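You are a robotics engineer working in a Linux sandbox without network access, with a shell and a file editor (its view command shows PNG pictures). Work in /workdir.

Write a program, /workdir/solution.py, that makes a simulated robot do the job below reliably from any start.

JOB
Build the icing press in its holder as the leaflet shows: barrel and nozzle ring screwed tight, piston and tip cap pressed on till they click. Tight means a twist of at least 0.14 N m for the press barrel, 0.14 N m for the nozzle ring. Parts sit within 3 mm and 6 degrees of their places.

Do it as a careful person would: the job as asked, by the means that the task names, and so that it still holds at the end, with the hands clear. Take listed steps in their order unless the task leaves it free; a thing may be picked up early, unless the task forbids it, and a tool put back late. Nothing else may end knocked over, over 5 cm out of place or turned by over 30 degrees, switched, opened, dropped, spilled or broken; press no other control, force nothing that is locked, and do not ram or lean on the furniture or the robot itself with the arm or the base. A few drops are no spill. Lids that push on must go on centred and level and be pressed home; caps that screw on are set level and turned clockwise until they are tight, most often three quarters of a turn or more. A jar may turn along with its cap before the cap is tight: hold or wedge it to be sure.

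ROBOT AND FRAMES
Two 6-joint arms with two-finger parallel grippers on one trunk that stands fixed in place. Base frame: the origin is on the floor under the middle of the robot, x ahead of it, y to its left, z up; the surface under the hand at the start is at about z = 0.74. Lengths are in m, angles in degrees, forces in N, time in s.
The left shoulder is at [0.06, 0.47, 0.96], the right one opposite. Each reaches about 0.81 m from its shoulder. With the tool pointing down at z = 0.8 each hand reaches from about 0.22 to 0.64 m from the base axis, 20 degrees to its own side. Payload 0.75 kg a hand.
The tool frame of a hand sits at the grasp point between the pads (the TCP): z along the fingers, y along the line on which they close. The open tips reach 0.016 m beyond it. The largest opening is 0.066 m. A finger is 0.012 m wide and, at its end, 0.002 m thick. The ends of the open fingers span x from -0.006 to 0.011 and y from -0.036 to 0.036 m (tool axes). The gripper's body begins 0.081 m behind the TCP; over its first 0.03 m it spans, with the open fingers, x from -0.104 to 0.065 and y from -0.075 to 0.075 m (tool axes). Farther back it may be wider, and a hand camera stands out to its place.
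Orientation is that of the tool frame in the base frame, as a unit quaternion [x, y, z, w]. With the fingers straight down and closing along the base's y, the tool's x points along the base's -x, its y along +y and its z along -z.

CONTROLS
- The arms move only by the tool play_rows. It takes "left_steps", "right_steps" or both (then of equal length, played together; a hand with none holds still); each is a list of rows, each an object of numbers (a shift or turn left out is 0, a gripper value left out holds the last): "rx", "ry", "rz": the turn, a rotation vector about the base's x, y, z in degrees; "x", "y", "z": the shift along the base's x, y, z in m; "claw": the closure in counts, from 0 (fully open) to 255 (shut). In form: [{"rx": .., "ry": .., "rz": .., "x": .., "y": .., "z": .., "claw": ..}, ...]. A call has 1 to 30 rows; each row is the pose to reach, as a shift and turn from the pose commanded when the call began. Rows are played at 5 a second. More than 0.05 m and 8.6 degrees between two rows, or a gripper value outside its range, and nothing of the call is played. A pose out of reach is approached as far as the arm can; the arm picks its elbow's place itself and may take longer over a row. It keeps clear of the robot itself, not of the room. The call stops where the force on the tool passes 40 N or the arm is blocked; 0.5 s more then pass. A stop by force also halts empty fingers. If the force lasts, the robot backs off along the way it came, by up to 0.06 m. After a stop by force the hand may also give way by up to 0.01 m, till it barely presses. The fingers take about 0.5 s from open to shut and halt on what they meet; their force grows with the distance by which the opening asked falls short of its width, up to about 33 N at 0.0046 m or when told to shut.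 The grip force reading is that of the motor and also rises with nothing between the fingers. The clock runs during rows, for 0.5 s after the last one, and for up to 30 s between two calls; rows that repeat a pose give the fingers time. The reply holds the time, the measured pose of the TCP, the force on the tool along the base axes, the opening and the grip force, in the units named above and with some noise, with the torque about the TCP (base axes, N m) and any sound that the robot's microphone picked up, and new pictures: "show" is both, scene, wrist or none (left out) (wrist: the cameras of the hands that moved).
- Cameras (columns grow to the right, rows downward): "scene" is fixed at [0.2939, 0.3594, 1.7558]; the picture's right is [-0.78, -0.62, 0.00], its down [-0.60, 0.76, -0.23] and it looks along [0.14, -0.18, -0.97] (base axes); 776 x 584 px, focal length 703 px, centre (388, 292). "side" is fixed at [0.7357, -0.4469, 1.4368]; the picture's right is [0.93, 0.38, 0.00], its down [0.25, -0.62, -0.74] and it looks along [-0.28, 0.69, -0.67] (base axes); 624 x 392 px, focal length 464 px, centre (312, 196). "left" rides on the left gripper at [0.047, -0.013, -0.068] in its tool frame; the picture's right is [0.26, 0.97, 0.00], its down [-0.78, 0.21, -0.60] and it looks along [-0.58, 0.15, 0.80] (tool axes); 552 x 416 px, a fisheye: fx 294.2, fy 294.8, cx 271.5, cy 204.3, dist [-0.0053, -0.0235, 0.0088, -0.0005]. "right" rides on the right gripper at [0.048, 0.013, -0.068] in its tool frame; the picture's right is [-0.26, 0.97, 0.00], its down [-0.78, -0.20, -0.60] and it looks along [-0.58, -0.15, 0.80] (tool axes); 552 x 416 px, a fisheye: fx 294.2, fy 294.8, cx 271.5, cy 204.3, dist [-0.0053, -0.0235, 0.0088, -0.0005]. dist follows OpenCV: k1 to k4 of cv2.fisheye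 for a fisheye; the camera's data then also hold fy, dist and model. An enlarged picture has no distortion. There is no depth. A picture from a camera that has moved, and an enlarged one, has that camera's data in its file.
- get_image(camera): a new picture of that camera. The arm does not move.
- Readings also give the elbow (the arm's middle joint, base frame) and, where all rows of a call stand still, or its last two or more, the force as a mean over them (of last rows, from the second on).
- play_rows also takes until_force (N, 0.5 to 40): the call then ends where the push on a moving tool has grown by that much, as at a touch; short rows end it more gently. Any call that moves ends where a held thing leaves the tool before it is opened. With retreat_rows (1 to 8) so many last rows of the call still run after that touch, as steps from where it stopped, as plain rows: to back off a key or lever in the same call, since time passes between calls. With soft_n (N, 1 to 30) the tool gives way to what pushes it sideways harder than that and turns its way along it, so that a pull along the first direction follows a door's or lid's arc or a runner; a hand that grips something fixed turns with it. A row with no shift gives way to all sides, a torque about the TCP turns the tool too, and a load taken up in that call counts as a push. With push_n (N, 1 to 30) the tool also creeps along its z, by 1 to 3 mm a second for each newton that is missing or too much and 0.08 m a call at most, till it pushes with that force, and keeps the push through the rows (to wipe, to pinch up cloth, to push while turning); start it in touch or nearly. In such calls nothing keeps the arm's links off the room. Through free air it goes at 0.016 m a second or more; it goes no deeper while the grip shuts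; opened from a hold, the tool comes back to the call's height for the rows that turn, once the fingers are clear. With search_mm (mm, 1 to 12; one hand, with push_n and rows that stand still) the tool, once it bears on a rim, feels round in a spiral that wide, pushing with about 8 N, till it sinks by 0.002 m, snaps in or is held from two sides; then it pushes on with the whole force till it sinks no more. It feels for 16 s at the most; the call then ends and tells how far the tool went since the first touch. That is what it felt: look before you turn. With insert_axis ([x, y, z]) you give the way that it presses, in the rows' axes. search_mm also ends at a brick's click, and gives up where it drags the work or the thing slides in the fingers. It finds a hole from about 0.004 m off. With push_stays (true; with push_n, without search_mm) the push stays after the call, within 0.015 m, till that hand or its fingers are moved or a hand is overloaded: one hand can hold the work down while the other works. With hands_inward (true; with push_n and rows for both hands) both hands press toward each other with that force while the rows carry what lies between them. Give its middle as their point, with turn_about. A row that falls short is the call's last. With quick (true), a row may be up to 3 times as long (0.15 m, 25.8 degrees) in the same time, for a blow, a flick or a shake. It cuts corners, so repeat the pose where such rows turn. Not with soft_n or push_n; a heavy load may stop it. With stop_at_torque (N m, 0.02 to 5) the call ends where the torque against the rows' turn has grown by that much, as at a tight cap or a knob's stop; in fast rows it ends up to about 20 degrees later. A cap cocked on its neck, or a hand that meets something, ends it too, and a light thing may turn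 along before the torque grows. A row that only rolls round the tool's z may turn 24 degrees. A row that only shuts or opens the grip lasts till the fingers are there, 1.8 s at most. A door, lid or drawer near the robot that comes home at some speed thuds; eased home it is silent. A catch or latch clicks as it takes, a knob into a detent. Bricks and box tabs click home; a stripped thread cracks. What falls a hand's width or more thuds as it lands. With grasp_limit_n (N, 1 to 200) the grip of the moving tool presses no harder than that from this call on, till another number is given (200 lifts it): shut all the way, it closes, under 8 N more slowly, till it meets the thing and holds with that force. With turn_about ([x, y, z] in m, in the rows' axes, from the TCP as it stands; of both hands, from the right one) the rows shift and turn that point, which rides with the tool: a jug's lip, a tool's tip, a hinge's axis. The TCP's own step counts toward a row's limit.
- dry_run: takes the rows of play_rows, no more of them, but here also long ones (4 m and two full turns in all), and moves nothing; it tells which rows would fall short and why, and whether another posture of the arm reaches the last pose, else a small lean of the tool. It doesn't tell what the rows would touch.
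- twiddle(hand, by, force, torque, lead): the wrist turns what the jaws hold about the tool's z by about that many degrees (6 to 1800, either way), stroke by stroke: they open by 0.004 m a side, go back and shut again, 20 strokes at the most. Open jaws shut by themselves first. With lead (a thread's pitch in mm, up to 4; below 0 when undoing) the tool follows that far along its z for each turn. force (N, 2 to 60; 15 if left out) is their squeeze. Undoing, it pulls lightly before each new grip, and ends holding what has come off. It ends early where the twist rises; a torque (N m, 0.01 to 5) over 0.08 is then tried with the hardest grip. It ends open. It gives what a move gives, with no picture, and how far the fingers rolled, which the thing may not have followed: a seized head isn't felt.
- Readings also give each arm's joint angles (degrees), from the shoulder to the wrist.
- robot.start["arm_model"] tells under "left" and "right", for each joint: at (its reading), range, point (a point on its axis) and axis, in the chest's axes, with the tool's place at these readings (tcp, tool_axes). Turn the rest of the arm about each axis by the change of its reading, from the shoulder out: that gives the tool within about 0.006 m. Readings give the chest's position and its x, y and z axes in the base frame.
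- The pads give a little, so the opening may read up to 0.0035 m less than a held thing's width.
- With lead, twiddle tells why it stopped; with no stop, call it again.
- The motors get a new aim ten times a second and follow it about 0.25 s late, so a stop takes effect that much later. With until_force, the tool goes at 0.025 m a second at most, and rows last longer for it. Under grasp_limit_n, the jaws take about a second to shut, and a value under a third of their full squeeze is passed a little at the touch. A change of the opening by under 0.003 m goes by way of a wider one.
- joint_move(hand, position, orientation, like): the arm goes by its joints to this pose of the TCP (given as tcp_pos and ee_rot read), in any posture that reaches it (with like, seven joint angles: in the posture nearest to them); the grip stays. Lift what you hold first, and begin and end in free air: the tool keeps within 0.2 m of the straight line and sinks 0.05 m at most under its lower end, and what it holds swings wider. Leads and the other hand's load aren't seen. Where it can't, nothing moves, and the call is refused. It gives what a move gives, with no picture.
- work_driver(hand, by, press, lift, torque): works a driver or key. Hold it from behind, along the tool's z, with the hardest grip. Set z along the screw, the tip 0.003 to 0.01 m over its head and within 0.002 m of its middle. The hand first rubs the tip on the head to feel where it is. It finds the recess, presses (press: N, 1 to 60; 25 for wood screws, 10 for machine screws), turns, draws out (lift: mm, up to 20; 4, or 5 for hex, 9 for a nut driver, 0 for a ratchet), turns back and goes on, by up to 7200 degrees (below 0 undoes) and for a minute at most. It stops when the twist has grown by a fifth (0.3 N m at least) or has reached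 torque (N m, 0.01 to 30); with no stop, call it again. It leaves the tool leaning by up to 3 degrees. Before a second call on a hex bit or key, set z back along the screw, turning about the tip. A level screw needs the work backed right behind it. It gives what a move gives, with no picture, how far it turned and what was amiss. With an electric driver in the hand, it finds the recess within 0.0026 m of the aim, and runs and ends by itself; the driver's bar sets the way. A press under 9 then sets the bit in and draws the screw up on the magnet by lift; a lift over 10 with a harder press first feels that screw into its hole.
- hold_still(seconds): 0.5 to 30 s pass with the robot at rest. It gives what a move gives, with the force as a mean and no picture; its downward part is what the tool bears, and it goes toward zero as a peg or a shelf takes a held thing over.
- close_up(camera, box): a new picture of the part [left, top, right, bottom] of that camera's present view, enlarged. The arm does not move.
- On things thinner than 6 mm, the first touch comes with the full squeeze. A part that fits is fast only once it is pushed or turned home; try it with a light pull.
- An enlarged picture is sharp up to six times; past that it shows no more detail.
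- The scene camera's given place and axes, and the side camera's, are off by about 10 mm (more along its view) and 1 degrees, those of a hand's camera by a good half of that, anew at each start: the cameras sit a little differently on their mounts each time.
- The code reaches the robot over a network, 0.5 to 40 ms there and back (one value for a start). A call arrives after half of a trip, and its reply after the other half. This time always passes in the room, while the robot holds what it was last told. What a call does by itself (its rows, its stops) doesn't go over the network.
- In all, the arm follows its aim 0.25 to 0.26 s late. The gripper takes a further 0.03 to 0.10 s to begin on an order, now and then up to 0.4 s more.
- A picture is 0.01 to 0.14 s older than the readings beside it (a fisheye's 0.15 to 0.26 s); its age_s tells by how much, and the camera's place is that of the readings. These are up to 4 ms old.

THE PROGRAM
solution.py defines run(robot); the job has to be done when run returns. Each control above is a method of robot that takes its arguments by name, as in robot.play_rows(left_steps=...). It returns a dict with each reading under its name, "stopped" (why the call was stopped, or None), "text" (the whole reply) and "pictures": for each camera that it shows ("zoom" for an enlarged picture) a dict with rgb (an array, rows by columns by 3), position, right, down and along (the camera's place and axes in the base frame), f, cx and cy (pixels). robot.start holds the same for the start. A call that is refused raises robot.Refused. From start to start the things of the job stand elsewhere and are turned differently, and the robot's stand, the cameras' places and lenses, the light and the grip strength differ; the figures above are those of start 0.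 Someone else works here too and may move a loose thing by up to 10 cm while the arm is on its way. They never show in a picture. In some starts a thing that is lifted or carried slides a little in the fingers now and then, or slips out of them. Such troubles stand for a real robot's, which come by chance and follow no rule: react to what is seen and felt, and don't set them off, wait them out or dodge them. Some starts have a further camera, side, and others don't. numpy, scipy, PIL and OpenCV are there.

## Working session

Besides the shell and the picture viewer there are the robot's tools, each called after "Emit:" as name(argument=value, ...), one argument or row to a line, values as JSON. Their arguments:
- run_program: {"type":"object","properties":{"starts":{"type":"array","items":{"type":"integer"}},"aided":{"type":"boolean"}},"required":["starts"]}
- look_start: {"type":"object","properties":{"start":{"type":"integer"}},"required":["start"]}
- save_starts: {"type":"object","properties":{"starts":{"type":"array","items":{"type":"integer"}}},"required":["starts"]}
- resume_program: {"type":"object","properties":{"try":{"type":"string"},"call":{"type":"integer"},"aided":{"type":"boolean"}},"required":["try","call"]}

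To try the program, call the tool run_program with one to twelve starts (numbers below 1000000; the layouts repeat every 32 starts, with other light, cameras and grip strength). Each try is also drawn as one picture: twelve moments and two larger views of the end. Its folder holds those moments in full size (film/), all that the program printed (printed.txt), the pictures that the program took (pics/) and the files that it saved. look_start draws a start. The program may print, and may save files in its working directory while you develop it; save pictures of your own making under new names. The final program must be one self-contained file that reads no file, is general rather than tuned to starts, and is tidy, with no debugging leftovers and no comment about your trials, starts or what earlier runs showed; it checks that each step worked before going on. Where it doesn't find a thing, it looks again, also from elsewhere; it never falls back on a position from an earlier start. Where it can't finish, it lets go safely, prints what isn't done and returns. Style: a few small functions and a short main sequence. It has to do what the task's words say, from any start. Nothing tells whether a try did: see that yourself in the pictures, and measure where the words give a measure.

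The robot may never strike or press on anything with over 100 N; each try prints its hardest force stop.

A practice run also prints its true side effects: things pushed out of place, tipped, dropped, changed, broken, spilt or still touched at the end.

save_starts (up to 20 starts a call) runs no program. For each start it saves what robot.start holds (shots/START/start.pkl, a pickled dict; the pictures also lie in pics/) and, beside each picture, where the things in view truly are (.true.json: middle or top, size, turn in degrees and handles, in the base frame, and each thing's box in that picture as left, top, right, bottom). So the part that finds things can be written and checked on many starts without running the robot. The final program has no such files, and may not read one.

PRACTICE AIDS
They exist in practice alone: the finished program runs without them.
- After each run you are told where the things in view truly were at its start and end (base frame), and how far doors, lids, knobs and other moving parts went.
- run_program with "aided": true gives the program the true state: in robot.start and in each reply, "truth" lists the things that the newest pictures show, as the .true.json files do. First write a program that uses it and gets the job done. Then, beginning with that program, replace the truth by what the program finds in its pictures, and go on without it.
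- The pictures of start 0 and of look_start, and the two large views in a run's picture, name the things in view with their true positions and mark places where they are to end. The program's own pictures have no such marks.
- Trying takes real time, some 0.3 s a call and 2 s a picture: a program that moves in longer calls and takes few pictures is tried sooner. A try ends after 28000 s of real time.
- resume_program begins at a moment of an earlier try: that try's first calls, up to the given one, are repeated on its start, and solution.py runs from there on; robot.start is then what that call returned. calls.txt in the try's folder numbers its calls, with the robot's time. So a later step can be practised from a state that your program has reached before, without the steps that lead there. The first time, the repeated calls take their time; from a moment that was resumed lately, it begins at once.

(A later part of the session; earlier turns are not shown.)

```bash
cd /workdir; cat src/d_arm.py src/e_bench.py
```

```text
# ---------------------------------------------------------------- the arms

UPPER, FORE, HAND = 0.30585, 0.3, 0.19975
SENSE, CRANK = {"left": [-1, 1, 1, -1, 1, -1], "right": 1}, np.array([0, 11.228, -11.228, 0, 0, 0]) * DEG
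LOWEST, HIGHEST = np.array([[-165, -85, 16, -165, 14, -166], [165, 79, 160, 165, 121, 166]]) * DEG
SLACK = np.array([0.19, 0.62, 0.42, 0.12, 0.1, 0.18]) * DEG
STIFFNESS = np.array([200, 200, 240, 55, 80, 30])
OPEN, TIP = 66 * MM, np.array([4.3, 0, 16]) * MM
FINGERS = {s: [Block([(x, s * y, z) for x, z, ys in ((-0.8, 16, (0, 1.05)), (9.4, 16, (0, 1.05)), (-23.15, -48, (6.07, 28.3)),
                                                     (22.4, -48, (6.07, 28.3))) for y in ys], SOFT)] for s in (1, -1)}
KNUCKLES = {s: [Block([(x, s * y, z) for x, z, thick in ((0, -32, 21), (20, -32, 21), (33, -47, 26), (33, -81, 27), (0, -81, 27))
                       for y in (2, thick)]), box((-29, 20), (2 * s, 27 * s), (-81, -46))] for s in (1, -1)}


class Setback(Exception):
    """A step did not work out."""


def links(shoulder, q):
    """Poses of the upper arm, the forearm and the tool."""
    upper = pose(shoulder, (0, 0, q[0])) @ pitched(q[1])
    fore = upper @ pose((0, 0, UPPER), (0, q[2], 0))
    return upper, fore, fore @ pose((0, 0, FORE), (0, 0, q[3])) @ pitched(q[4]) @ pose((0, 0, HAND), (0, 0, q[5]))


def joints(shoulder, T):
    """Joint angles, elbow up, for a pose of the tool; one out of reach is approached."""
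    wrist = T[:3, 3] - HAND * T[:3, 2] - shoulder
    elbow = np.arccos(min((wrist @ wrist - UPPER ** 2 - FORE ** 2) / (2 * UPPER * FORE), np.cos(12 * DEG)))
    lift = np.arctan2(norm(wrist[:2]), wrist[2]) - np.arctan2(FORE * np.sin(elbow), UPPER + FORE * np.cos(elbow))
    swing = np.arctan2(wrist[1], wrist[0])
    R = (yawed(swing) @ pitched(lift + elbow)).T @ T
    return np.array([swing, lift, elbow, np.arctan2(R[1, 2], R[0, 2]), np.arccos(R[2, 2].clip(-1, 1)), np.arctan2(R[2, 1], -R[2, 0])])


def levers(shoulder, q, point):
    """How a point of the tool shifts, and how the tool turns, with each joint (columns)."""
    upper, fore, tool = links(shoulder, q)
    wrist = apply(fore, (0, 0, FORE))
    axes = np.array([(0, 0, 1), upper[:3, 1], fore[:3, 1], fore[:3, 2], (fore @ yawed(q[3]))[:3, 1], tool[:3, 2]])
    return np.c_[np.cross(axes, point - np.array([shoulder, shoulder, fore[:3, 3], wrist, wrist, wrist])), axes].T


def stride(a, b):
    """The step between two postures as a share of the longest that a row may make."""
    step = twist(inv(links((0, 0, 0), a)[2]) @ links((0, 0, 0), b)[2])
    return max(norm(step[:3]) / 0.047, norm(step[3:]) / (8.2 * DEG))


def sag(q):
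    """How far the arm's weight bends each joint away from its aim."""
    fore = FORE * np.sin(q[1] + q[2]) + 0.4 * HAND * np.sin(q[1] + q[2] + q[4])
    return np.array([0, 2.3 * (fore + UPPER * np.sin(q[1])), 1.9 * fore, 0, 0, 0]) * DEG


def derivative(T, varied):
    """Twists that lead from a pose to each of several poses, per 1e-4 of whatever was varied."""
    return np.array([twist(inv(T) @ other) for other in varied]).T / 1e-4


class Arm:
    """One arm. It learns from its camera how the tool's true pose differs from the read one, and steers by that."""

    ERROR = np.r_[[2.5 * DEG] * 6, 0.7, 0.7, [25 * MM] * 2, 12 * MM, [1 * MM] * 3, [0.5 * DEG] * 3]
    DRIFT = np.r_[[0.22 * DEG] * 6, 0, 0, [0.9 * MM] * 3, [0] * 6]

    def __init__(self, robot, side):
        self.robot, self.side, start = robot, side, robot.start
        self.shoulder = np.add(start["chest position"], start["arm_model"][side]["point"][1])
        self.error, self.error_doubt = 0 * self.ERROR, np.diag(self.ERROR ** 2)
        self.tool, self.point, self.trim, self.lean = Frame(pose()), TIP, np.zeros(6), np.zeros(6)
        self.q = self.aim = self.meant = None
        self.clicked = False
        self.fingers = [Frame(pose(), self.tool, FINGERS[s], "finger") for s in (1, -1)]
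        self.hand = self.fingers + [Frame(pose(), finger, KNUCKLES[s]) for finger, s in zip(self.fingers, (1, -1))]
        self.read(start)
        self.camera = Frame(inv(self.tool.T) @ camera_pose(start["pictures"][side]), self.tool)

    def true_pose(self, q, error=None):
        e = self.error if error is None else error
        bent = q + e[:6] + np.r_[0, e[6:8], 0, 0, 0] * sag(q)
        return links(self.shoulder + e[8:11], bent)[2] @ pose(e[11:14], e[14:])

    def joints_for(self, T):
        """The readings at which the tool truly has this pose."""
        e = self.error
        q = bent = joints(self.shoulder + e[8:11], T @ inv(pose(e[11:14], e[14:]))) - e[:6]
        for _ in range(2):
            q = bent - np.r_[0, e[6:8], 0, 0, 0] * sag(q)
        return q

    def reaches(self, T):
        """Whether the tool can go on to this pose within the joints' ranges, and without swinging round."""
        q = self.joints_for(T)
        return bool(((LOWEST < q) & (q < HIGHEST) & (abs(q - self.q) < 90 * DEG)).all())

    def leaned(self, T):
        """The pose, leaned about the working point by the few degrees that the elbow may need to reach it."""
        point = apply(T, self.point)
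        for _ in range(7):
            if self.joints_for(T)[2] < LOWEST[2]:
                T = pose(point, DEG * unit(np.cross(self.shoulder - point, T[:3, 2]))) @ pose(-point) @ T
        return T

    def doubt(self):
        slopes = self.error_slopes()
        return slopes @ self.error_doubt @ slopes.T

    def error_slopes(self):
        return derivative(self.true_pose(self.q), [self.true_pose(self.q, self.error + 1e-4 * e) for e in np.eye(len(self.error))])

    def learn(self):
        """Takes the tool's freshly fitted pose into the error model."""
        for _ in range(3):
            gain = self.error_doubt @ self.error_slopes().T @ inv(self.doubt())
            self.error = self.error + gain @ twist(inv(self.true_pose(self.q)) @ self.tool.T)
        self.error_doubt = self.error_doubt - gain @ (self.doubt() - self.tool.doubt - doubt(0.3, 0.1)) @ gain.T

    def read(self, reply):
        q = np.delete(reply[f"{self.side}_joint angles"], 2) * SENSE[self.side] * DEG + CRANK
        T = links(self.shoulder, q)[2]
        q += np.linalg.pinv(levers(self.shoulder, q, T[:3, 3])[:3]) @ (reply[f"{self.side}_tcp_pos"] - T[:3, 3])
        if self.q is not None:
            self.error_doubt = self.error_doubt + np.diag(self.DRIFT ** 2) * min(norm(q - self.q), 1)
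        self.q, self.width = q, reply[f"{self.side}_gripper_width"]
        self.clicked |= any(sound in (reply.get("heard") or "") for sound in ("snap", "click"))
        self.force, self.torque = np.array(reply[f"{self.side}_ft_force"]), np.array(reply[f"{self.side}_ft_torque"])
        self.tool.put(self.true_pose(q))
        for finger, s in zip(self.fingers, (1, -1)):
            finger.local = pose((0, s * self.width / 2, 0))
        if reply["stopped"]:
            self.aim, self.meant = q - sag(q), q
            raise Setback(f"the {self.side} arm stopped: {reply['stopped']}")

    def reset_aim(self, q):
        """A move by the joints, after which the commanded pose is known."""
        T = links(self.shoulder, q)[2]
        self.read(self.robot.joint_move(hand=self.side, position=T[:3, 3].tolist(),
                                        orientation=Rotation.from_matrix(T[:3, :3]).as_quat().tolist()))
        self.aim, self.meant = q, self.q

    def play(self, aims, claw=None, **options):
        """Commands these joint angles one after the other."""
        for first in range(0, len(aims), 30):
            start, rows = links(self.shoulder, self.aim)[2], []
            for self.aim in aims[first:first + 30]:
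                T = links(self.shoulder, self.aim)[2]
                step = np.r_[T[:3, 3] - start[:3, 3], twist(T @ inv(start))[3:] / DEG]
                rows.append(dict(zip(("x", "y", "z", "rx", "ry", "rz"), step.tolist())) | ({} if claw is None else {"claw": claw}))
            self.read(self.robot.play_rows(**{f"{self.side}_steps": rows}, **options))

    def glide(self, path, push=0.0, claw=None, **options):
        """Goes through these readings, aiming ahead of them by what weight and friction take, and by push."""
        aims = [self.aim]
        for q in np.add(path, self.trim):
            way = q - self.meant
            self.lean = (self.lean + way / (0.06 * DEG)).clip(-1, 1)
            count = 1 + int(max(abs(way)[:3].sum() / 3.6, abs(way).sum() / 8) / DEG)
            aims += [(p - sag(p) + SLACK * self.lean + push).clip(LOWEST - 2 * DEG, HIGHEST + 2 * DEG)
                     for p in np.linspace(self.meant, q, count + 1)[1:]]
            self.meant = q
        self.play([q for a, b in zip(aims, aims[1:]) for q in np.linspace(a, b, 2 + int(stride(a, b)))[1:]], claw, **options)

    def miss(self, goal):
        """The shift of the working point, and the turn, that are left to this pose of the tool."""
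        return apply(goal, self.point) - apply(self.tool.T, self.point), twist(goal @ inv(self.tool.T))[3:]

    def correct(self, shift, turn):
        turn = turn - turn.clip(-0.25 * DEG, 0.25 * DEG)
        step = np.linalg.solve(levers(self.shoulder, self.q, apply(links(self.shoulder, self.q)[2], self.point)), np.r_[shift, turn])
        self.trim = (self.trim + 0.6 * step).clip(-DEG, DEG)

    def settle(self, goal, within=0.4 * MM, tries=10):
        """Corrects in free air till the working point is in line with the goal."""
        for _ in range(tries):
            self.glide([self.joints_for(goal)])
            shift, turn = self.miss(goal)
            if norm(shift * [1, 1, 0.5]) < within and norm(turn) < 0.4 * DEG + 12 * within:
                return
            if self.force[2] > 14 and shift[2] < -3 * MM:
                raise Setback(f"the {self.side} hand meets something")
            self.correct(shift, turn)
        if norm(shift) > 12 * MM:
            raise Setback(f"the {self.side} arm falls short")

    def rest(self, claw=None, rows=1, **options):
        """Takes the lead over friction out of the aim, so that the arm stands still."""
        self.lean *= 0
        self.glide([self.meant - self.trim] * rows, claw=claw, **options)

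    def relax(self):
        """Aims where the arm is, so that it pushes no longer."""
        self.meant = self.q + self.trim
        self.rest()

    def open(self, width):
        self.rest(int(np.clip(255 * (1 - width / OPEN), 0, 255)), rows=4)

    def push_for(self, force):
        """By how much the aim has to lead for the working point to exert this force."""
        return force @ levers(self.shoulder, self.q, apply(links(self.shoulder, self.q)[2], self.point))[:3] / STIFFNESS

    def bear(self, goal, sink, force):
        """One step in touch with the work: in line with the goal, a little lower than now, and pushing down with the force."""
        goal = up(-self.miss(goal)[0][2] - sink) @ goal
        self.meant = self.q + self.trim
        self.glide([self.joints_for(goal)], self.push_for([0, 0, -force]))
        shift, turn = self.miss(goal)
        self.correct(shift * [0.5, 0.5, 0], turn * [0.5, 0.5, 0])

    def twisting(self):
        """The torque about the upright through the working point with which the work resists a clockwise turn."""
        return (self.torque - np.cross(self.tool.T[:3, :3] @ self.point, self.force))[2]


# ---------------------------------------------------------------- what is where

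class Bench:
    """The robot and what it knows about the things on the table."""

    def __init__(self, robot):
        self.robot = robot
        self.arms = [Arm(robot, side) for side in ("left", "right")]
        self.things = {name: Frame(pose(), None, solids, name) for name, solids in SOLIDS.items()}
        self.clutter = [Frame(pose(), None, solids, name) for name, solids in CLUTTER.items()]
        self.holder, self.done = self.things["holder"], []
        self.cameras = {name: Frame(camera_pose(robot.start["pictures"][name]))
                        for name in ("scene", "side") if name in robot.start["pictures"]}

    def known(self):
        return [thing for thing in self.things.values() if thing.home is not None]

    def held(self, arm):
        return [thing for thing in self.things.values() if thing.parent is arm.tool]

    def pick(self, arm, thing):
        """Notes that the fingers have closed on a thing."""
        thing.put(thing.T, arm.tool)
        thing.local = squared(thing.local, handle(thing).grip)

    def release(self, thing, base):
        """Notes that a thing was let go on the table, or on a base, where it rights and centres itself."""
        thing.put(thing.T, base)
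        if thing.stands:
            thing.local = upright(thing.local)
        if base:
            thing.local[:2, 3] = 0

    def lose(self, thing):
        """Notes that a thing has fallen somewhere, in any posture; the search begins where it last rested."""
        thing.put(thing.home)
        thing.fell = True

    def tick_off(self, thing):
        self.done.append(thing)
        if PARTS[thing.name].fastening:
            thing.local = up(PARTS[thing.name].seat)

    def picture(self, name, camera):
        reply = self.robot.get_image(camera=name)
        return View(reply["pictures"][name], camera)

    def close_up(self, name, view, points, margin):
        """An enlarged view of these points and a margin (m) round them."""
        pixels = view.project(points)
        half = np.ptp(pixels, axis=0) / 2 + margin * view.scale(points).max()
        half = view.size * np.clip((half / view.size).max(), 1 / 12, 0.49)
        middle = ((pixels.min(0) + pixels.max(0)) / 2).clip(half, view.size - half)
        frame = np.r_[middle - half, middle + half].astype(int).tolist()
        return View(self.robot.close_up(camera=name, box=frame)["pictures"]["zoom"], view.camera)

    def overview(self, name):
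        """A picture from a fixed camera, whose pose is first brought in line with the things already known."""
        view = self.picture(name, self.cameras[name])
        if len(self.known()) > 3:
            slide_camera(view, view.camera, self.known(), (), 3 * DEG, 3 * MM, np.arange(-2, 3) * DEG)
            fit([view], self.known(), {view.camera: doubt(15, 1.5)}, (), (10, 6, 4))
        return view

    def leeway(self, thing):
        """How far a thing may be from where it is believed to be."""
        if thing is self.holder:
            return doubt((1.5, 1.5, 0.05), (0, 0, 1.5))
        if not thing.parent:
            return doubt((3, 3, 0.05), (0, 0, 12)) if thing.stands else doubt((3, 3, 0.4), (1.5, 1.5, 12), thing.T)
        if thing in self.done:
            play = 0.05 if PARTS[thing.name].fastening else 0.5
            return doubt((play, play, 0.05), (play, play, 12))
        if thing.rides_on(self.holder):
            return doubt((1.5, 1.5, 2), (3, 3, 12))
        nip = inv(thing.local) @ pose(TIP)
        R = nip[:3, :3]
        carry = np.block([[R, np.cross(nip[:3, 3], R, axis=0)], [0 * R, R]])
        return carry @ doubt((2.5, 0.3, 2.5), (0.8, 6, 2)) @ carry.T

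    def look(self, arm, *targets):
        """Fits the hand and all things to what the hand's camera shows, with a closer look at each target."""
        things = self.known()
        for thing in things:
            if thing in self.done or not thing.parent and thing.stands:
                thing.local = upright(thing.local)
                thing.local[2, 3] = PARTS[thing.name].seat if thing.parent else TABLE
            elif not thing.parent:
                thing.local = up(TABLE - corners(thing)[:, 2].min()) @ thing.local
        standing, doubts = [thing for thing in things if thing.parent is not arm.tool], {thing: self.leeway(thing) for thing in things}
        for _ in range(3):
            arm.rest()
            wide, doubts[arm.tool] = self.picture(arm.side, arm.camera), arm.doubt()
            believed = {frame: frame.local for frame in doubts}
            take_bearings(wide, arm, standing, things + arm.hand)
            views = [wide] + [self.close_up(arm.side, wide, corners(target), 5 * MM) for target in targets]
            if norm(wide.along - views[-1].along) < 0.1 * DEG:
                break
        fit([wide], standing, {frame: doubts[frame] for frame in doubts if not frame.parent}, things + arm.hand, (5, 3), believed)
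        fit(views, things, doubts, arm.hand, (2.5, 1.2), believed)
        if targets[0].seen < 0.85:
            refit(views, targets[0], believed[targets[0]], doubts[targets[0]], things + arm.hand)
            fit(views, things, doubts, arm.hand, (1.2,), believed)
        if any(thing.seen > 0.5 for thing in standing):
            arm.learn()
        else:
            for frame in [arm.tool, *standing]:
                frame.local = believed[frame]
        return views


def take_bearings(view, arm, landmarks, others):
    """Roughly places the tool by the landmarks in its camera's view, searching as widely as its pose is in doubt."""
    believed, leeway, results = arm.tool.local, arm.doubt(), []
    spread = np.sqrt(np.diag(leeway)) @ [1.5, 1.5, 1.5, 0.3, 0.3, 0.3]
    if spread > DEG:
        slide_camera(view, arm.tool, landmarks, others, 2.5 * spread, 3 * MM, spread * np.linspace(-1.5, 1.5, 7))
        for arm.tool.local, reaches in ((believed, (5,)), (arm.tool.local, (5,)), (arm.tool.local, (12, 5))):
            fit([view], landmarks, {arm.tool: leeway}, others, reaches, {arm.tool: believed})
            results.append((sum(thing.seen * thing.in_sight for thing in landmarks), arm.tool.local))
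        arm.tool.local = max(results, key=lambda result: result[0])[1]


def corners(thing, T=None):
    return apply(thing.T if T is None else T, np.vstack([solid.corner for solid in thing.solids]))


def middle(thing, T):
    return apply(T, (0, 0, HEIGHT[thing.name] / 2))


def handle(thing):
    return (PARTS if thing.stands else FALLEN)[thing.name]


def squared(T, height):
    """A part's pose in the tool's frame once the fingers, closing on it at this height, have centred and squared it."""
    nip = apply(T, (0, 0, height))
    return pose(nip * [1, 0, 1], np.arcsin(T[1, 2]) * unit(np.cross((0, 1, 0), T[:3, 2]))) @ pose(-nip) @ T


def resting(thing, turn, tilt):
    """The pose of a thing that is so turned and tilted and touches the level 0, with its middle over the origin."""
    T = yawed(turn) @ pitched(tilt)
    return pose(-np.r_[middle(thing, T)[:2], min(corners(thing, T)[:, 2].min(), 0)]) @ T


def find_mount(bench, arm):
    """Finds how the camera sits on the hand from where it sees the fingers."""
    view, given = bench.picture(arm.side, arm.camera), arm.camera.local
    edges = EdgeMap(view, 4)

    def match(shift):
        arm.camera.local = given @ pose(np.array(shift) * MM)
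        return edges.slide([Trace(view, finger, arm.hand) for finger in arm.fingers], 7)[0]

    match(max((s for s in itertools.product(range(-12, 13, 4), repeat=3) if np.abs(s).sum() <= 24), key=match))
    fit([view], arm.fingers, {arm.camera: doubt((4, 4, 8), 0.4)}, arm.hand, (8, 6, 4, 3, 2, 1.5, 1), {arm.camera: given})


def facing(arm, bearing, distance, height, turn=0.0, tilt=0.0):
    """A pose of the tool, told as seen from the shoulder."""
    return (pose((*arm.shoulder[:2], height), (0, 0, bearing)) @ pose((distance, 0, 0), (0, 0, turn)) @ pitched(np.pi - tilt))


def parked(arm, outward=15 * DEG):
    return facing(arm, np.sign(arm.shoulder[1]) * outward, 0.22, 1.02)
```

```bash
cd /workdir; cat src/f_plan.py src/g_survey.py
```

```text
# ---------------------------------------------------------------- choosing grasps and ways

TILTS = np.array([0, 12, 18, 24, 29, 34, 44, 50, -12, -18, -24, -29, -34]) * DEG
TURNS = np.arange(24) * 15 * DEG
PALM = np.array([[-30, -77, -111, 45, 77, -81], [35, -33, -111, 74, 33, -64], [-106, -50, -160, 0, 50, -95],
                 [-48, -48, -245, 48, 48, -111]]) * MM
FOREARM = np.array([[-50, -50, -50, 50, 50, 330]]) * MM
BASE_PLATE = np.array([(0.19, y, 0.8) for y in np.arange(-0.6, 0.6, 0.02)])
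SPARE, RISE = 16 * MM, 55 * MM


def grasp(part, tilt, turn):
    """The tool's pose in the frame of the part that it holds."""
    nip = TIP + [3.6 * MM * np.clip(tilt / (25 * DEG), -1, 1), 0, 0]
    return pose((0, 0, part.grip + 1.5 * MM * abs(np.sin(tilt))), (0, 0, turn)) @ pitched(np.pi - tilt) @ pose(-nip)


def obstacles(bench, but, also=()):
    points = np.vstack([BASE_PLATE] + [shrunk(thing, 2, (1, 0.75, 0.5)) for thing in [*bench.known(), *also] if thing not in but]
                       + [shrunk(thing, 1, np.linspace(0.05, 1, 9)) for thing in bench.clutter if thing.home is not None])
    return points[np.unique(np.rint(points / (8 * MM)), axis=0, return_index=True)[1]]


def shrunk(thing, axis, shares):
    """Points all over a thing: its edges, scaled along one axis by each share."""
    points = np.vstack([solid.corner[::2] for solid in thing.solids])
    return apply(thing.T, np.vstack([points * np.where(np.arange(3) == axis, share, 1) for share in shares]))


def gap(boxes, points):
    """The least distance between boxes (rows of two opposite corners) and points."""
    beyond = np.maximum(boxes[:, None, :3] - points, points - boxes[:, None, 3:])
    return (norm(beyond.clip(0), axis=-1) + beyond.max(-1).clip(None, 0)).min(initial=1)


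def room(arm, q, width, points, load=()):
    """How far the arm, and the points of a load in its hand, stay from the points and from the table."""
    T, fore = arm.true_pose(q), links(arm.shoulder + arm.error[8:11], q + arm.error[:6])[1]
    near = apply(inv(T), points[norm(points - apply(T, (0, 0, -0.1)), axis=1) < 0.25])
    beside = np.c_[near[:, 0], abs(near[:, 1]) - width / 2, near[:, 2]]
    gaps = [gap(PALM, near), *(solid.heights(beside).max(1).min(initial=1) + 4 * MM for solid in FINGERS[1] + KNUCKLES[1]),
            gap(FOREARM, apply(inv(fore), points[points[:, 2] > TABLE + 0.06])),
            np.minimum(PALM[:, :3] * T[2, :3], PALM[:, 3:] * T[2, :3]).sum(1).min() + T[2, 3] - TABLE + 5 * MM]
    if len(load):
        gaps += [gap(np.r_[load.min(0), load.max(0)][None], near), apply(T, load)[:, 2].min() - TABLE]
    return min(gaps)


def strain(arm, T, width, points, rise):
    """What speaks against working with the tool at this pose and up to rise above it; over 100 rules it out."""
    low, high = arm.joints_for(T), arm.joints_for(up(rise) @ T)
    margin = min((np.minimum(low, high) - LOWEST).min(), (HIGHEST - np.maximum(low, high)).min()) / DEG
    if margin < 0 or abs(high - low).max() > 60 * DEG:
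        return 1000 + norm(T[:3, 3] - HAND * T[:3, 2] - arm.shoulder) / MM - margin
    free = room(arm, low, width, points) / MM
    return (8 * np.exp(-margin / 5) + 12 * np.exp((20 * DEG - min(low[2], high[2], low[4])) / (12 * DEG))
            + 150 * np.exp(-max(free, -5) / 5) + 60 * (free < 5) + abs(low[3]) + 0.5 * abs(low[5]))


def strains(arm, part, where, points, rise):
    """Strain for each tilt and turn of the grasp on a part that stands at this pose."""
    width = min(part.width + SPARE, OPEN)
    return np.array([[strain(arm, where @ grasp(part, tilt, turn), width, points, rise) + 3 * abs(tilt) for turn in TURNS]
                     for tilt in TILTS])


def best_grasp(part, taking, leaving):
    """Strain, tilt and turn of the best grasp, from the strains at both ends of a carry."""
    leaving = np.minimum(leaving, np.roll(leaving, len(TURNS) // 2, 1)) if part.name == "head" else leaving.min(1, keepdims=True)
    i, j = np.unravel_index((taking + leaving).argmin(), taking.shape)
    return (taking + leaving)[i, j], TILTS[i], TURNS[j]


def free_spots(points, thing):
    """A few places between the arms where there is room to put the thing down."""
    grid = np.array([(x, y, TABLE) for x in np.arange(0.25, 0.53, 0.02) for y in np.arange(-0.2, 0.21, 0.02)])
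    free = norm(grid[:, None, :2] - points[:, :2], axis=-1).min(1) - max(solid.radius for solid in thing.solids)
    worth, spots = 2 * np.minimum(free, 0.06) - np.hypot(grid[:, 0] - 0.06, abs(grid[:, 1]) + 0.47), []
    for i in np.argsort(-worth):
        if free[i] > 0.015 and len(spots) < 6 and all(norm(grid[i] - spot) > 0.07 for spot in spots):
            spots.append(grid[i])
    return spots


def plan_carry(bench, thing, seat, rise):
    """Arm, grasp and goal of the next carry: the seat if one arm can do it all, else a spot for taking it anew."""
    part, points = PARTS[thing.name], obstacles(bench, [thing])
    taking = {arm: strains(arm, part, thing.T, points, RISE) for arm in bench.arms}
    leaving = {arm: strains(arm, part, seat, points, rise) for arm in bench.arms}
    plans = [(*best_grasp(part, taking[arm], leaving[arm]), arm, None) for arm in bench.arms]
    first, second = (min(bench.arms, key=lambda arm: table[arm].min()) for table in (taking, leaving))
    if min(plan[0] for plan in plans) > 30:
        for spot in free_spots(points, thing):
            there = {arm: strains(arm, part, pose(spot), points, RISE) for arm in {first, second}}
            for k in range(len(TURNS) // 2 if thing.name == "head" else 1):
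                cost, tilt, turn = best_grasp(part, taking[first], np.roll(there[first], -k, 1))
                cost += 15 + best_grasp(part, np.roll(there[second], -k, 1), leaving[second])[0]
                plans.append((cost, tilt, turn, first, pose(spot, (0, 0, TURNS[k]))))
    cost, tilt, turn, arm, spot = min(plans, key=lambda plan: plan[0])
    if cost > 250:
        raise Setback(f"no arm can bring the {thing.name} to its place")
    hold = grasp(part, tilt, turn)
    return arm, hold, None if spot is None else spot @ best_heading(bench, arm, thing, hold, spot, RISE)


def foreseen(bench, thing):
    """The obstacles as they will be when it is this part's turn."""
    built = {"holder": bench.holder}
    for part in itertools.takewhile(lambda part: part.name != thing.name, PARTS.values()):
        built[part.name] = Frame(up(part.seat), built[part.base], SOLIDS[part.name])
    return obstacles(bench, [thing] + [bench.things[name] for name in built], built.values())


def plan_clearing(bench, thing):
    """Arm, grasp and goal for moving a part early if the growing press would get in the way of taking it, else None."""
    part, now, later, plans = PARTS[thing.name], obstacles(bench, [thing]), foreseen(bench, thing), []

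    def in_its_turn(where):
        return min(strains(arm, part, where, later, RISE).min() for arm in bench.arms)

    limit = min(in_its_turn(thing.T) - 10, 130)
    for arm, spot in itertools.product(bench.arms, map(pose, free_spots(now, thing)) if limit > 40 else ()):
        cost, tilt, turn = best_grasp(part, strains(arm, part, thing.T, now, RISE), strains(arm, part, spot, now, RISE))
        if cost < limit and in_its_turn(spot) < 25:
            plans.append((cost, arm, grasp(part, tilt, turn), spot))
    if plans:
        _, arm, hold, spot = min(plans, key=lambda plan: plan[0])
        return arm, hold, spot @ best_heading(bench, arm, thing, hold, spot, RISE)
    return None


def best_heading(bench, arm, thing, hold, goal, rise):
    """The turn about the upright at which the thing, so held, is best brought to the goal."""
    points, width = obstacles(bench, [thing]), min(PARTS[thing.name].width + SPARE, OPEN)
    return min(map(yawed, (0, np.pi) if thing.name == "head" else TURNS), key=lambda turn: strain(arm, goal @ turn @ hold, width, points, rise))


def pinch(part, tilt, turn):
    """The tool's pose in the frame of a fallen part, which may be taken from any side."""
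    return pose((0, 0, part.grip), (0, 0, turn)) @ pitched(np.pi - tilt) @ pose([0, 0, 4 * MM] - TIP)


def best_pinch(arm, part, where, tilt, turns, points):
    """Strain and turn of the best pinch with this tilt on a part that lies at this pose."""
    width, options = min(part.width + SPARE, OPEN), [(1000, 0)]
    for turn in turns:
        T = where @ pinch(part, tilt, turn)
        if T[2, 2] < -0.3 and abs(T[2, 1]) < 0.55 and apply(T, TIP)[2] - abs(T[2, :2]) @ (5 * MM, width / 2) > TABLE + MM:
            options.append((strain(arm, T, width, points, RISE) + 20 * abs(T[2, 1]) + 10 * T[2, 0] ** 2, turn))
    return min(options)


def turn_goals(bench, thing, points):
    """Poses at which a fallen part could be put down, a step nearer to upright or just handier, with the strain still to come."""
    part, goals = FALLEN[thing.name], []
    now = 1 + abs(np.cos(part.tilts[1:]) - thing.T[2, 2]).argmin()
    for spot, turn, stage in itertools.product(free_spots(points, thing), TURNS[::2], (now - 1, now)):
        goal, later = pose(spot) @ resting(thing, turn, part.tilts[stage]), 0
        if stage:
            tilt = part.tilts[stage - 1:stage + 1].mean()
            later = min(best_pinch(arm, part, goal, sign * tilt, (0, np.pi), points)[0] for arm in bench.arms for sign in (1, -1))
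        goals.append((45 * stage + later, goal))
    return sorted(goals, key=lambda goal: goal[0])


def plan_turn(bench, thing):
    """Arm, grasp and goal of the next carry of a fallen part. The fingers may close on it somewhat askew."""
    part, points, best, plan = FALLEN[thing.name], obstacles(bench, [thing]), 400, None
    goals, nip = turn_goals(bench, thing, points), apply(thing.T, (0, 0, part.grip))
    skews = sorted(range(-part.skew, part.skew + 1, 15), key=abs)
    for skew, arm, tilt in itertools.product(skews, bench.arms, np.arange(-180, 180, 4) * DEG):
        where = pose(nip, (0, 0, skew * DEG)) @ pose(-nip) @ thing.T
        taking, turn = best_pinch(arm, part, where, tilt, (0, np.pi) if thing.name == "head" else TURNS, points)
        for later, goal in goals:
            if abs(skew) + taking + later < best:
                leaving, spin = best_pinch(arm, part, goal, tilt, (0, np.pi), points)
                if abs(skew) + taking + leaving + later < best:
                    best, hold = abs(skew) + taking + leaving + later, inv(thing.T) @ where @ pinch(part, tilt, turn)
                    plan = arm, hold, goal @ pinch(part, tilt, spin) @ squared(inv(hold), part.grip)
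    if not plan:
        raise Setback(f"no arm can take the {thing.name} as it lies")
    return plan


def plan_strokes(bench, thing):
    """Arm, tilt, first heading and sweep of the clockwise strokes that turn a thing most easily."""
    part, points, plans = PARTS[thing.name], obstacles(bench, [thing]), []
    for arm in bench.arms:
        for tilt, row in zip(TILTS, strains(arm, part, pose(thing.place), points, RISE)):
            for first in np.flatnonzero(row < 60):
                costs = row[first - np.arange(len(row))]
                for count in range(2, np.r_[costs < 60, False].argmin()):
                    plans.append((np.mean(costs[:count + 1] ** 2) ** 0.5 + 100 / count + 15 * abs(tilt), arm, tilt, TURNS[first], TURNS[count]))
    if not plans:
        raise Setback(f"no arm can turn the {thing.name}")
    return min(plans, key=lambda plan: plan[0])[1:]


def travel(bench, arm, goal):
    """Takes the tool up, across and down to a pose, high enough to clear everything."""
    held, q = bench.held(arm), arm.joints_for(goal)
    if abs(q - q.clip(LOWEST, HIGHEST)).max() > 15 * DEG:
        raise Setback(f"the {arm.side} arm cannot get there")
    points, load = obstacles(bench, held), apply(inv(arm.tool.T), corners(held[0])) if held else TIP[None]

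    def above(T, height):
        return arm.joints_for(up(height - T[2, 3]) @ T).clip(LOWEST, HIGHEST)

    def merit(height):
        way = np.linspace(above(arm.tool.T, height), above(goal, height), 20)
        return min(0.035, *(room(arm, q, arm.width, points, load) for q in way)) - 0.02 * height

    lowest = max(arm.tool.place[2], goal[2, 3])
    height = max(np.arange(lowest, max(1.12, lowest + 0.01), 0.03), key=merit)
    arm.glide([above(arm.tool.T, z) for z in np.linspace(arm.tool.place[2], height, 4)[1:]]
              + [above(goal, z) for z in np.linspace(height, goal[2, 3], 4)])


def park(bench, arm, outward=15 * DEG):
    if norm(arm.tool.place - parked(arm, outward)[:3, 3]) > 0.06:
        travel(bench, arm, parked(arm, outward))


def stand_off(bench, arm, T, target):
    """This pose of the tool, drawn back and lifted over the parts if the camera would look past the target from there."""
    def aside(T):
        return unit(apply(inv(T @ arm.camera.local), target))[1] < -np.sin(27 * DEG)

    if aside(T):
        lowest = min(apply(T, point)[2] for point in [TIP] + [thing.local[:3, 3] for thing in bench.held(arm)])
        T = up(max(TABLE + 0.125 - lowest, 0)) @ T
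    back = pose(-0.01 * unit((T @ arm.camera.local)[:3, 2] * [1, 1, 0]))
    while aside(T) and strain(arm, back @ T, 0, BASE_PLATE, 0) < 100:
        T = back @ T
    return T


# ---------------------------------------------------------------- finding things

# In the order of searching: tint, fineness of the outline (mm), the turns to try (degrees), and the stretch of x to search.
SOUGHT = {"leaflet": ("white", 8, range(-40, 41, 4), (0.6, 1.0)), "biscuit tin": ("white", 6, [0], (0.3, 0.9)),
          "cake tin": ("dark", 5, [0], (0.3, 0.9)), "holder": ("grey", 3.5, range(0, 180, 6), None),
          "head": ("white", 3, range(0, 180, 8), None), "barrel": ("teal", 2, [0], None), "plunger": ("teal", 2, [0], None),
          "ring": ("white", 1.5, [0], None), "piston": ("white", 1.5, [0], None), "seal": ("red", 1.5, [0], None),
          "cap": ("yellow", 1.5, [0], None), "nozzle": ("grey", 1.5, [0], None)}
FAINT = {"cake tin": 0.34, "biscuit tin": 0.5, "plunger": 0.53}


def table_grid(step, xs=(0.2, 0.8), ys=(-0.45, 0.68)):
    return np.array([(x, y, TABLE) for x in np.arange(xs[0] + step / 2, xs[1], step) for y in np.arange(ys[0] + step / 2, ys[1], step)])


def tints(view):
    """Where the picture has each of the things' colours, judged against the table's grey."""
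    pixels, lab = view.project(table_grid(0.02, (0.28, 0.66), (-0.25, 0.55))), cv2.GaussianBlur(view.lab, (0, 0), 0.8)
    columns, rows = pixels[view.shows(pixels)].astype(int).T
    grey = np.median(lab[rows, columns], 0)
    light, red, yellow = np.moveaxis((lab - grey) / (grey[0] + 16), -1, 0)
    masks = {"white": (light > 0.45) & (yellow < 0.4), "dark": light < -0.15, "teal": red < -0.15, "red": red > 0.35,
             "yellow": yellow > 0.4, "grey": light < 0.3}
    return {tint: cv2.dilate(mask.astype(np.uint8), np.ones((7, 7))) for tint, mask in masks.items()}


def blot(mask, view, points, margin):
    """Clears from the mask what these points cover, and a margin (m) round it."""
    hull = cv2.convexHull(view.project(points).clip(-3000, 3000).astype(np.int32))
    cv2.fillConvexPoly(mask, hull, 0)
    cv2.polylines(mask, [hull], True, 0, 1 + int(2 * margin * view.scale(points).mean()))


def postures(thing):
    """Lists of the ways in which a thing may rest on the table: upright, and fallen over if it is a part that has gone astray."""
    groups = [[0], FALLEN[thing.name].tilts[1:]] if thing.name in FALLEN and thing.home is not None else [[0]]
    return [[resting(thing, turn * DEG, tilt) for tilt in tilts for turn in (range(0, 360, 6) if np.sin(tilt) > 0.1 else SOUGHT[thing.name][2])]
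            for tilts in groups]


def strayed(thing, T):
    """How far this pose is from where the thing last rested."""
    return 0 if thing.home is None else norm(middle(thing, T) - middle(thing, thing.home))


def candidates(view, thing, tint, free):
    """Where a thing was, then the poses at which its outline matches the picture best, where that is free and has its tint."""
    _, grain, _, xs = SOUGHT[thing.name]
    step = np.clip(3 * grain * MM * (view.camera.place[2] - TABLE) / HEIGHT[thing.name], 0.03, 0.15)
    places, near, cover = table_grid(step, xs, (-0.6, 0.85)) if xs else table_grid(step), tint * free, 0.55
    if thing.home is not None:
        yield thing.T
    for ways in postures(thing):
        matches, found = slide_body(view, thing, [pose(place) @ way for place in places for way in ways], 0.7 * step, grain * MM, near), []
        for score, T in sorted(matches, key=lambda match: -match[0] / (0.4 + strayed(thing, match[1]))):
            if len(found) < 5 and score > 0.09 and all(norm(middle(thing, T) - other) > 0.02 for other in found):
                around = np.ones_like(free)
                blot(around, view, corners(thing, T), 0)
                if cv2.mean(tint * free, 1 - around)[0] > cover:
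                    found.append(middle(thing, T))
                    yield T
        near, cover = free * (cv2.distanceTransform(1 - near, cv2.DIST_L2, 3) < HEIGHT[thing.name] * view.scale(places).max()), 0.15


def confirm(bench, camera, view, thing, T):
    """Fits a thing to a closer picture of this place, in its other postures too unless it matches well. Over 1 means that it is there."""
    grain, riders = SOUGHT[thing.name][1], [other for other in bench.known() if other.rides_on(thing)]
    closer = view if thing in bench.clutter else bench.close_up(camera, view, corners(thing, T), 10 * MM)
    reaches = np.geomspace(4 * grain, grain if thing in bench.clutter else 2, 4)

    def match(guess):
        thing.put(guess)
        lean = 0.5 if thing.stands else 2
        fit([closer], [thing], {thing: doubt((4 * grain, 4 * grain, 12), (lean, lean, 5), guess)}, riders, reaches)
        return thing.seen, thing.in_sight, pose(view.on_level(view.project(thing.place), guess[2, 3]) - thing.place) @ thing.T

    results, ways = [match(T)], postures(thing)
    if thing.seen < 0.75 and len(ways) > 1:
        guesses = [pose((*middle(thing, T)[:2], TABLE)) @ way for way in ways[0] + ways[1]]
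        results += [match(guess) for _, guess in slide_body(closer, thing, guesses, 12 * MM, grain * MM / 2)[:5]]
    favoured = results[0] if strayed(thing, T) < 0.02 else None
    thing.seen, thing.in_sight, T = max(results, key=lambda result: (result[0] - 0.4 + 0.15 * (result is favoured)) * result[1])
    thing.put(upright(T) if T[2, 2] > 0.7 else T)
    return max(result[0] for result in results) / FAINT.get(thing.name, 0.6) - 0.4 * strayed(thing, T)


def spot(bench, camera, view, sought, rigour):
    """Finds what it can of the sought things in a camera's view, and gives the rest."""
    masks, free, missed = tints(view), np.ones(view.size[::-1], np.uint8), []
    for arm in bench.arms:
        if arm.side == camera:
            for piece in arm.hand:
                blot(free, view, corners(piece), MM)
        else:
            _, fore, tool = links(arm.shoulder, arm.q)
            for limb in itertools.pairwise([arm.shoulder - [0, 0, 0.2], arm.shoulder, fore[:3, 3], apply(fore, (0, 0, FORE)), tool[:3, 3]]):
                blot(free, view, np.array(limb), 0.04)
            blot(free, view, apply(tool, [TIP, *itertools.product((-0.1, 0.07), (-0.07, 0.07), (-0.08, -0.16))]), 0.01)
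    for thing in bench.known() + bench.clutter:
        if thing.home is not None and not any(thing.rides_on(other) for other in sought):
            blot(free, view, corners(thing), 5 * MM)
    for thing in sorted(sought, key=lambda thing: list(SOUGHT).index(thing.name)):
        results = [(rigour, thing.T)]
        for T in candidates(view, thing, masks[SOUGHT[thing.name][0]], free):
            results.append((confirm(bench, camera, view, thing, T), thing.T))
            if results[-1][0] > (rigour if strayed(thing, thing.T) < 0.02 else 1.25):
                break
        match, thing.local = max(results, key=lambda result: result[0])
        if match > rigour:
            thing.home = thing.T
            blot(free, view, np.vstack([corners(other) for other in [thing, *bench.known()] if other.rides_on(thing)]), 5 * MM)
        else:
            missed.append(thing)
    return missed


def lookouts(bench, arm):
    """A few poses from which the hand's camera overlooks the table."""
    way = np.mean([thing.place for thing in bench.known() for _ in thing.solids], 0) - arm.shoulder
    bearing, distance = np.arctan2(way[1], way[0]), norm(way[:2])
    return [facing(arm, bearing + swing * DEG, np.clip(distance - short, 0.25, 0.5), height, turn * DEG, tilt * DEG)
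            for swing, short, height, turn, tilt in ((0, 0.22, 1.02, 0, 0), (-14, 0.16, 0.98, 40, 0), (14, 0.2, 0.97, -45, 15))]


def search(bench, needed, sought, rigour):
    """Looks for the sought things from ever other places while a needed one is missing, and gives those not found.

    An arm that has not yet looked over the table does so too, and thereby learns its errors before it goes near anything.
    """
    for camera, outward in itertools.product(bench.cameras, (15 * DEG, -60 * DEG)):
        if needed & set(sought):
            for arm in bench.arms:
                park(bench, arm, outward)
            sought = spot(bench, camera, bench.overview(camera), sought, rigour)
    for arm in bench.arms:
        park(bench, arm)
    for arm in bench.arms[::-1]:
        if bench.known() and (needed & set(sought) or not arm.error.any()):
            for lookout in lookouts(bench, arm):
                arm.glide([arm.joints_for(lookout)])
                sought = spot(bench, arm.side, bench.look(arm, bench.known()[0])[0], sought, rigour)
            park(bench, arm)
    return sought


def survey(bench, needed):
    """Finds everything that is loose on the table anew; for a needed thing, a fainter match has to do in the end."""
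    sought = [thing for thing in bench.things.values() if not thing.parent] + [thing for thing in bench.clutter if thing.home is None]
    for rigour in (1, 0.75):
        sought = search(bench, set(needed), sought, rigour)
    if set(needed) & set(sought):
        raise Setback("not found: " + ", ".join(thing.name for thing in needed if thing in sought))
```

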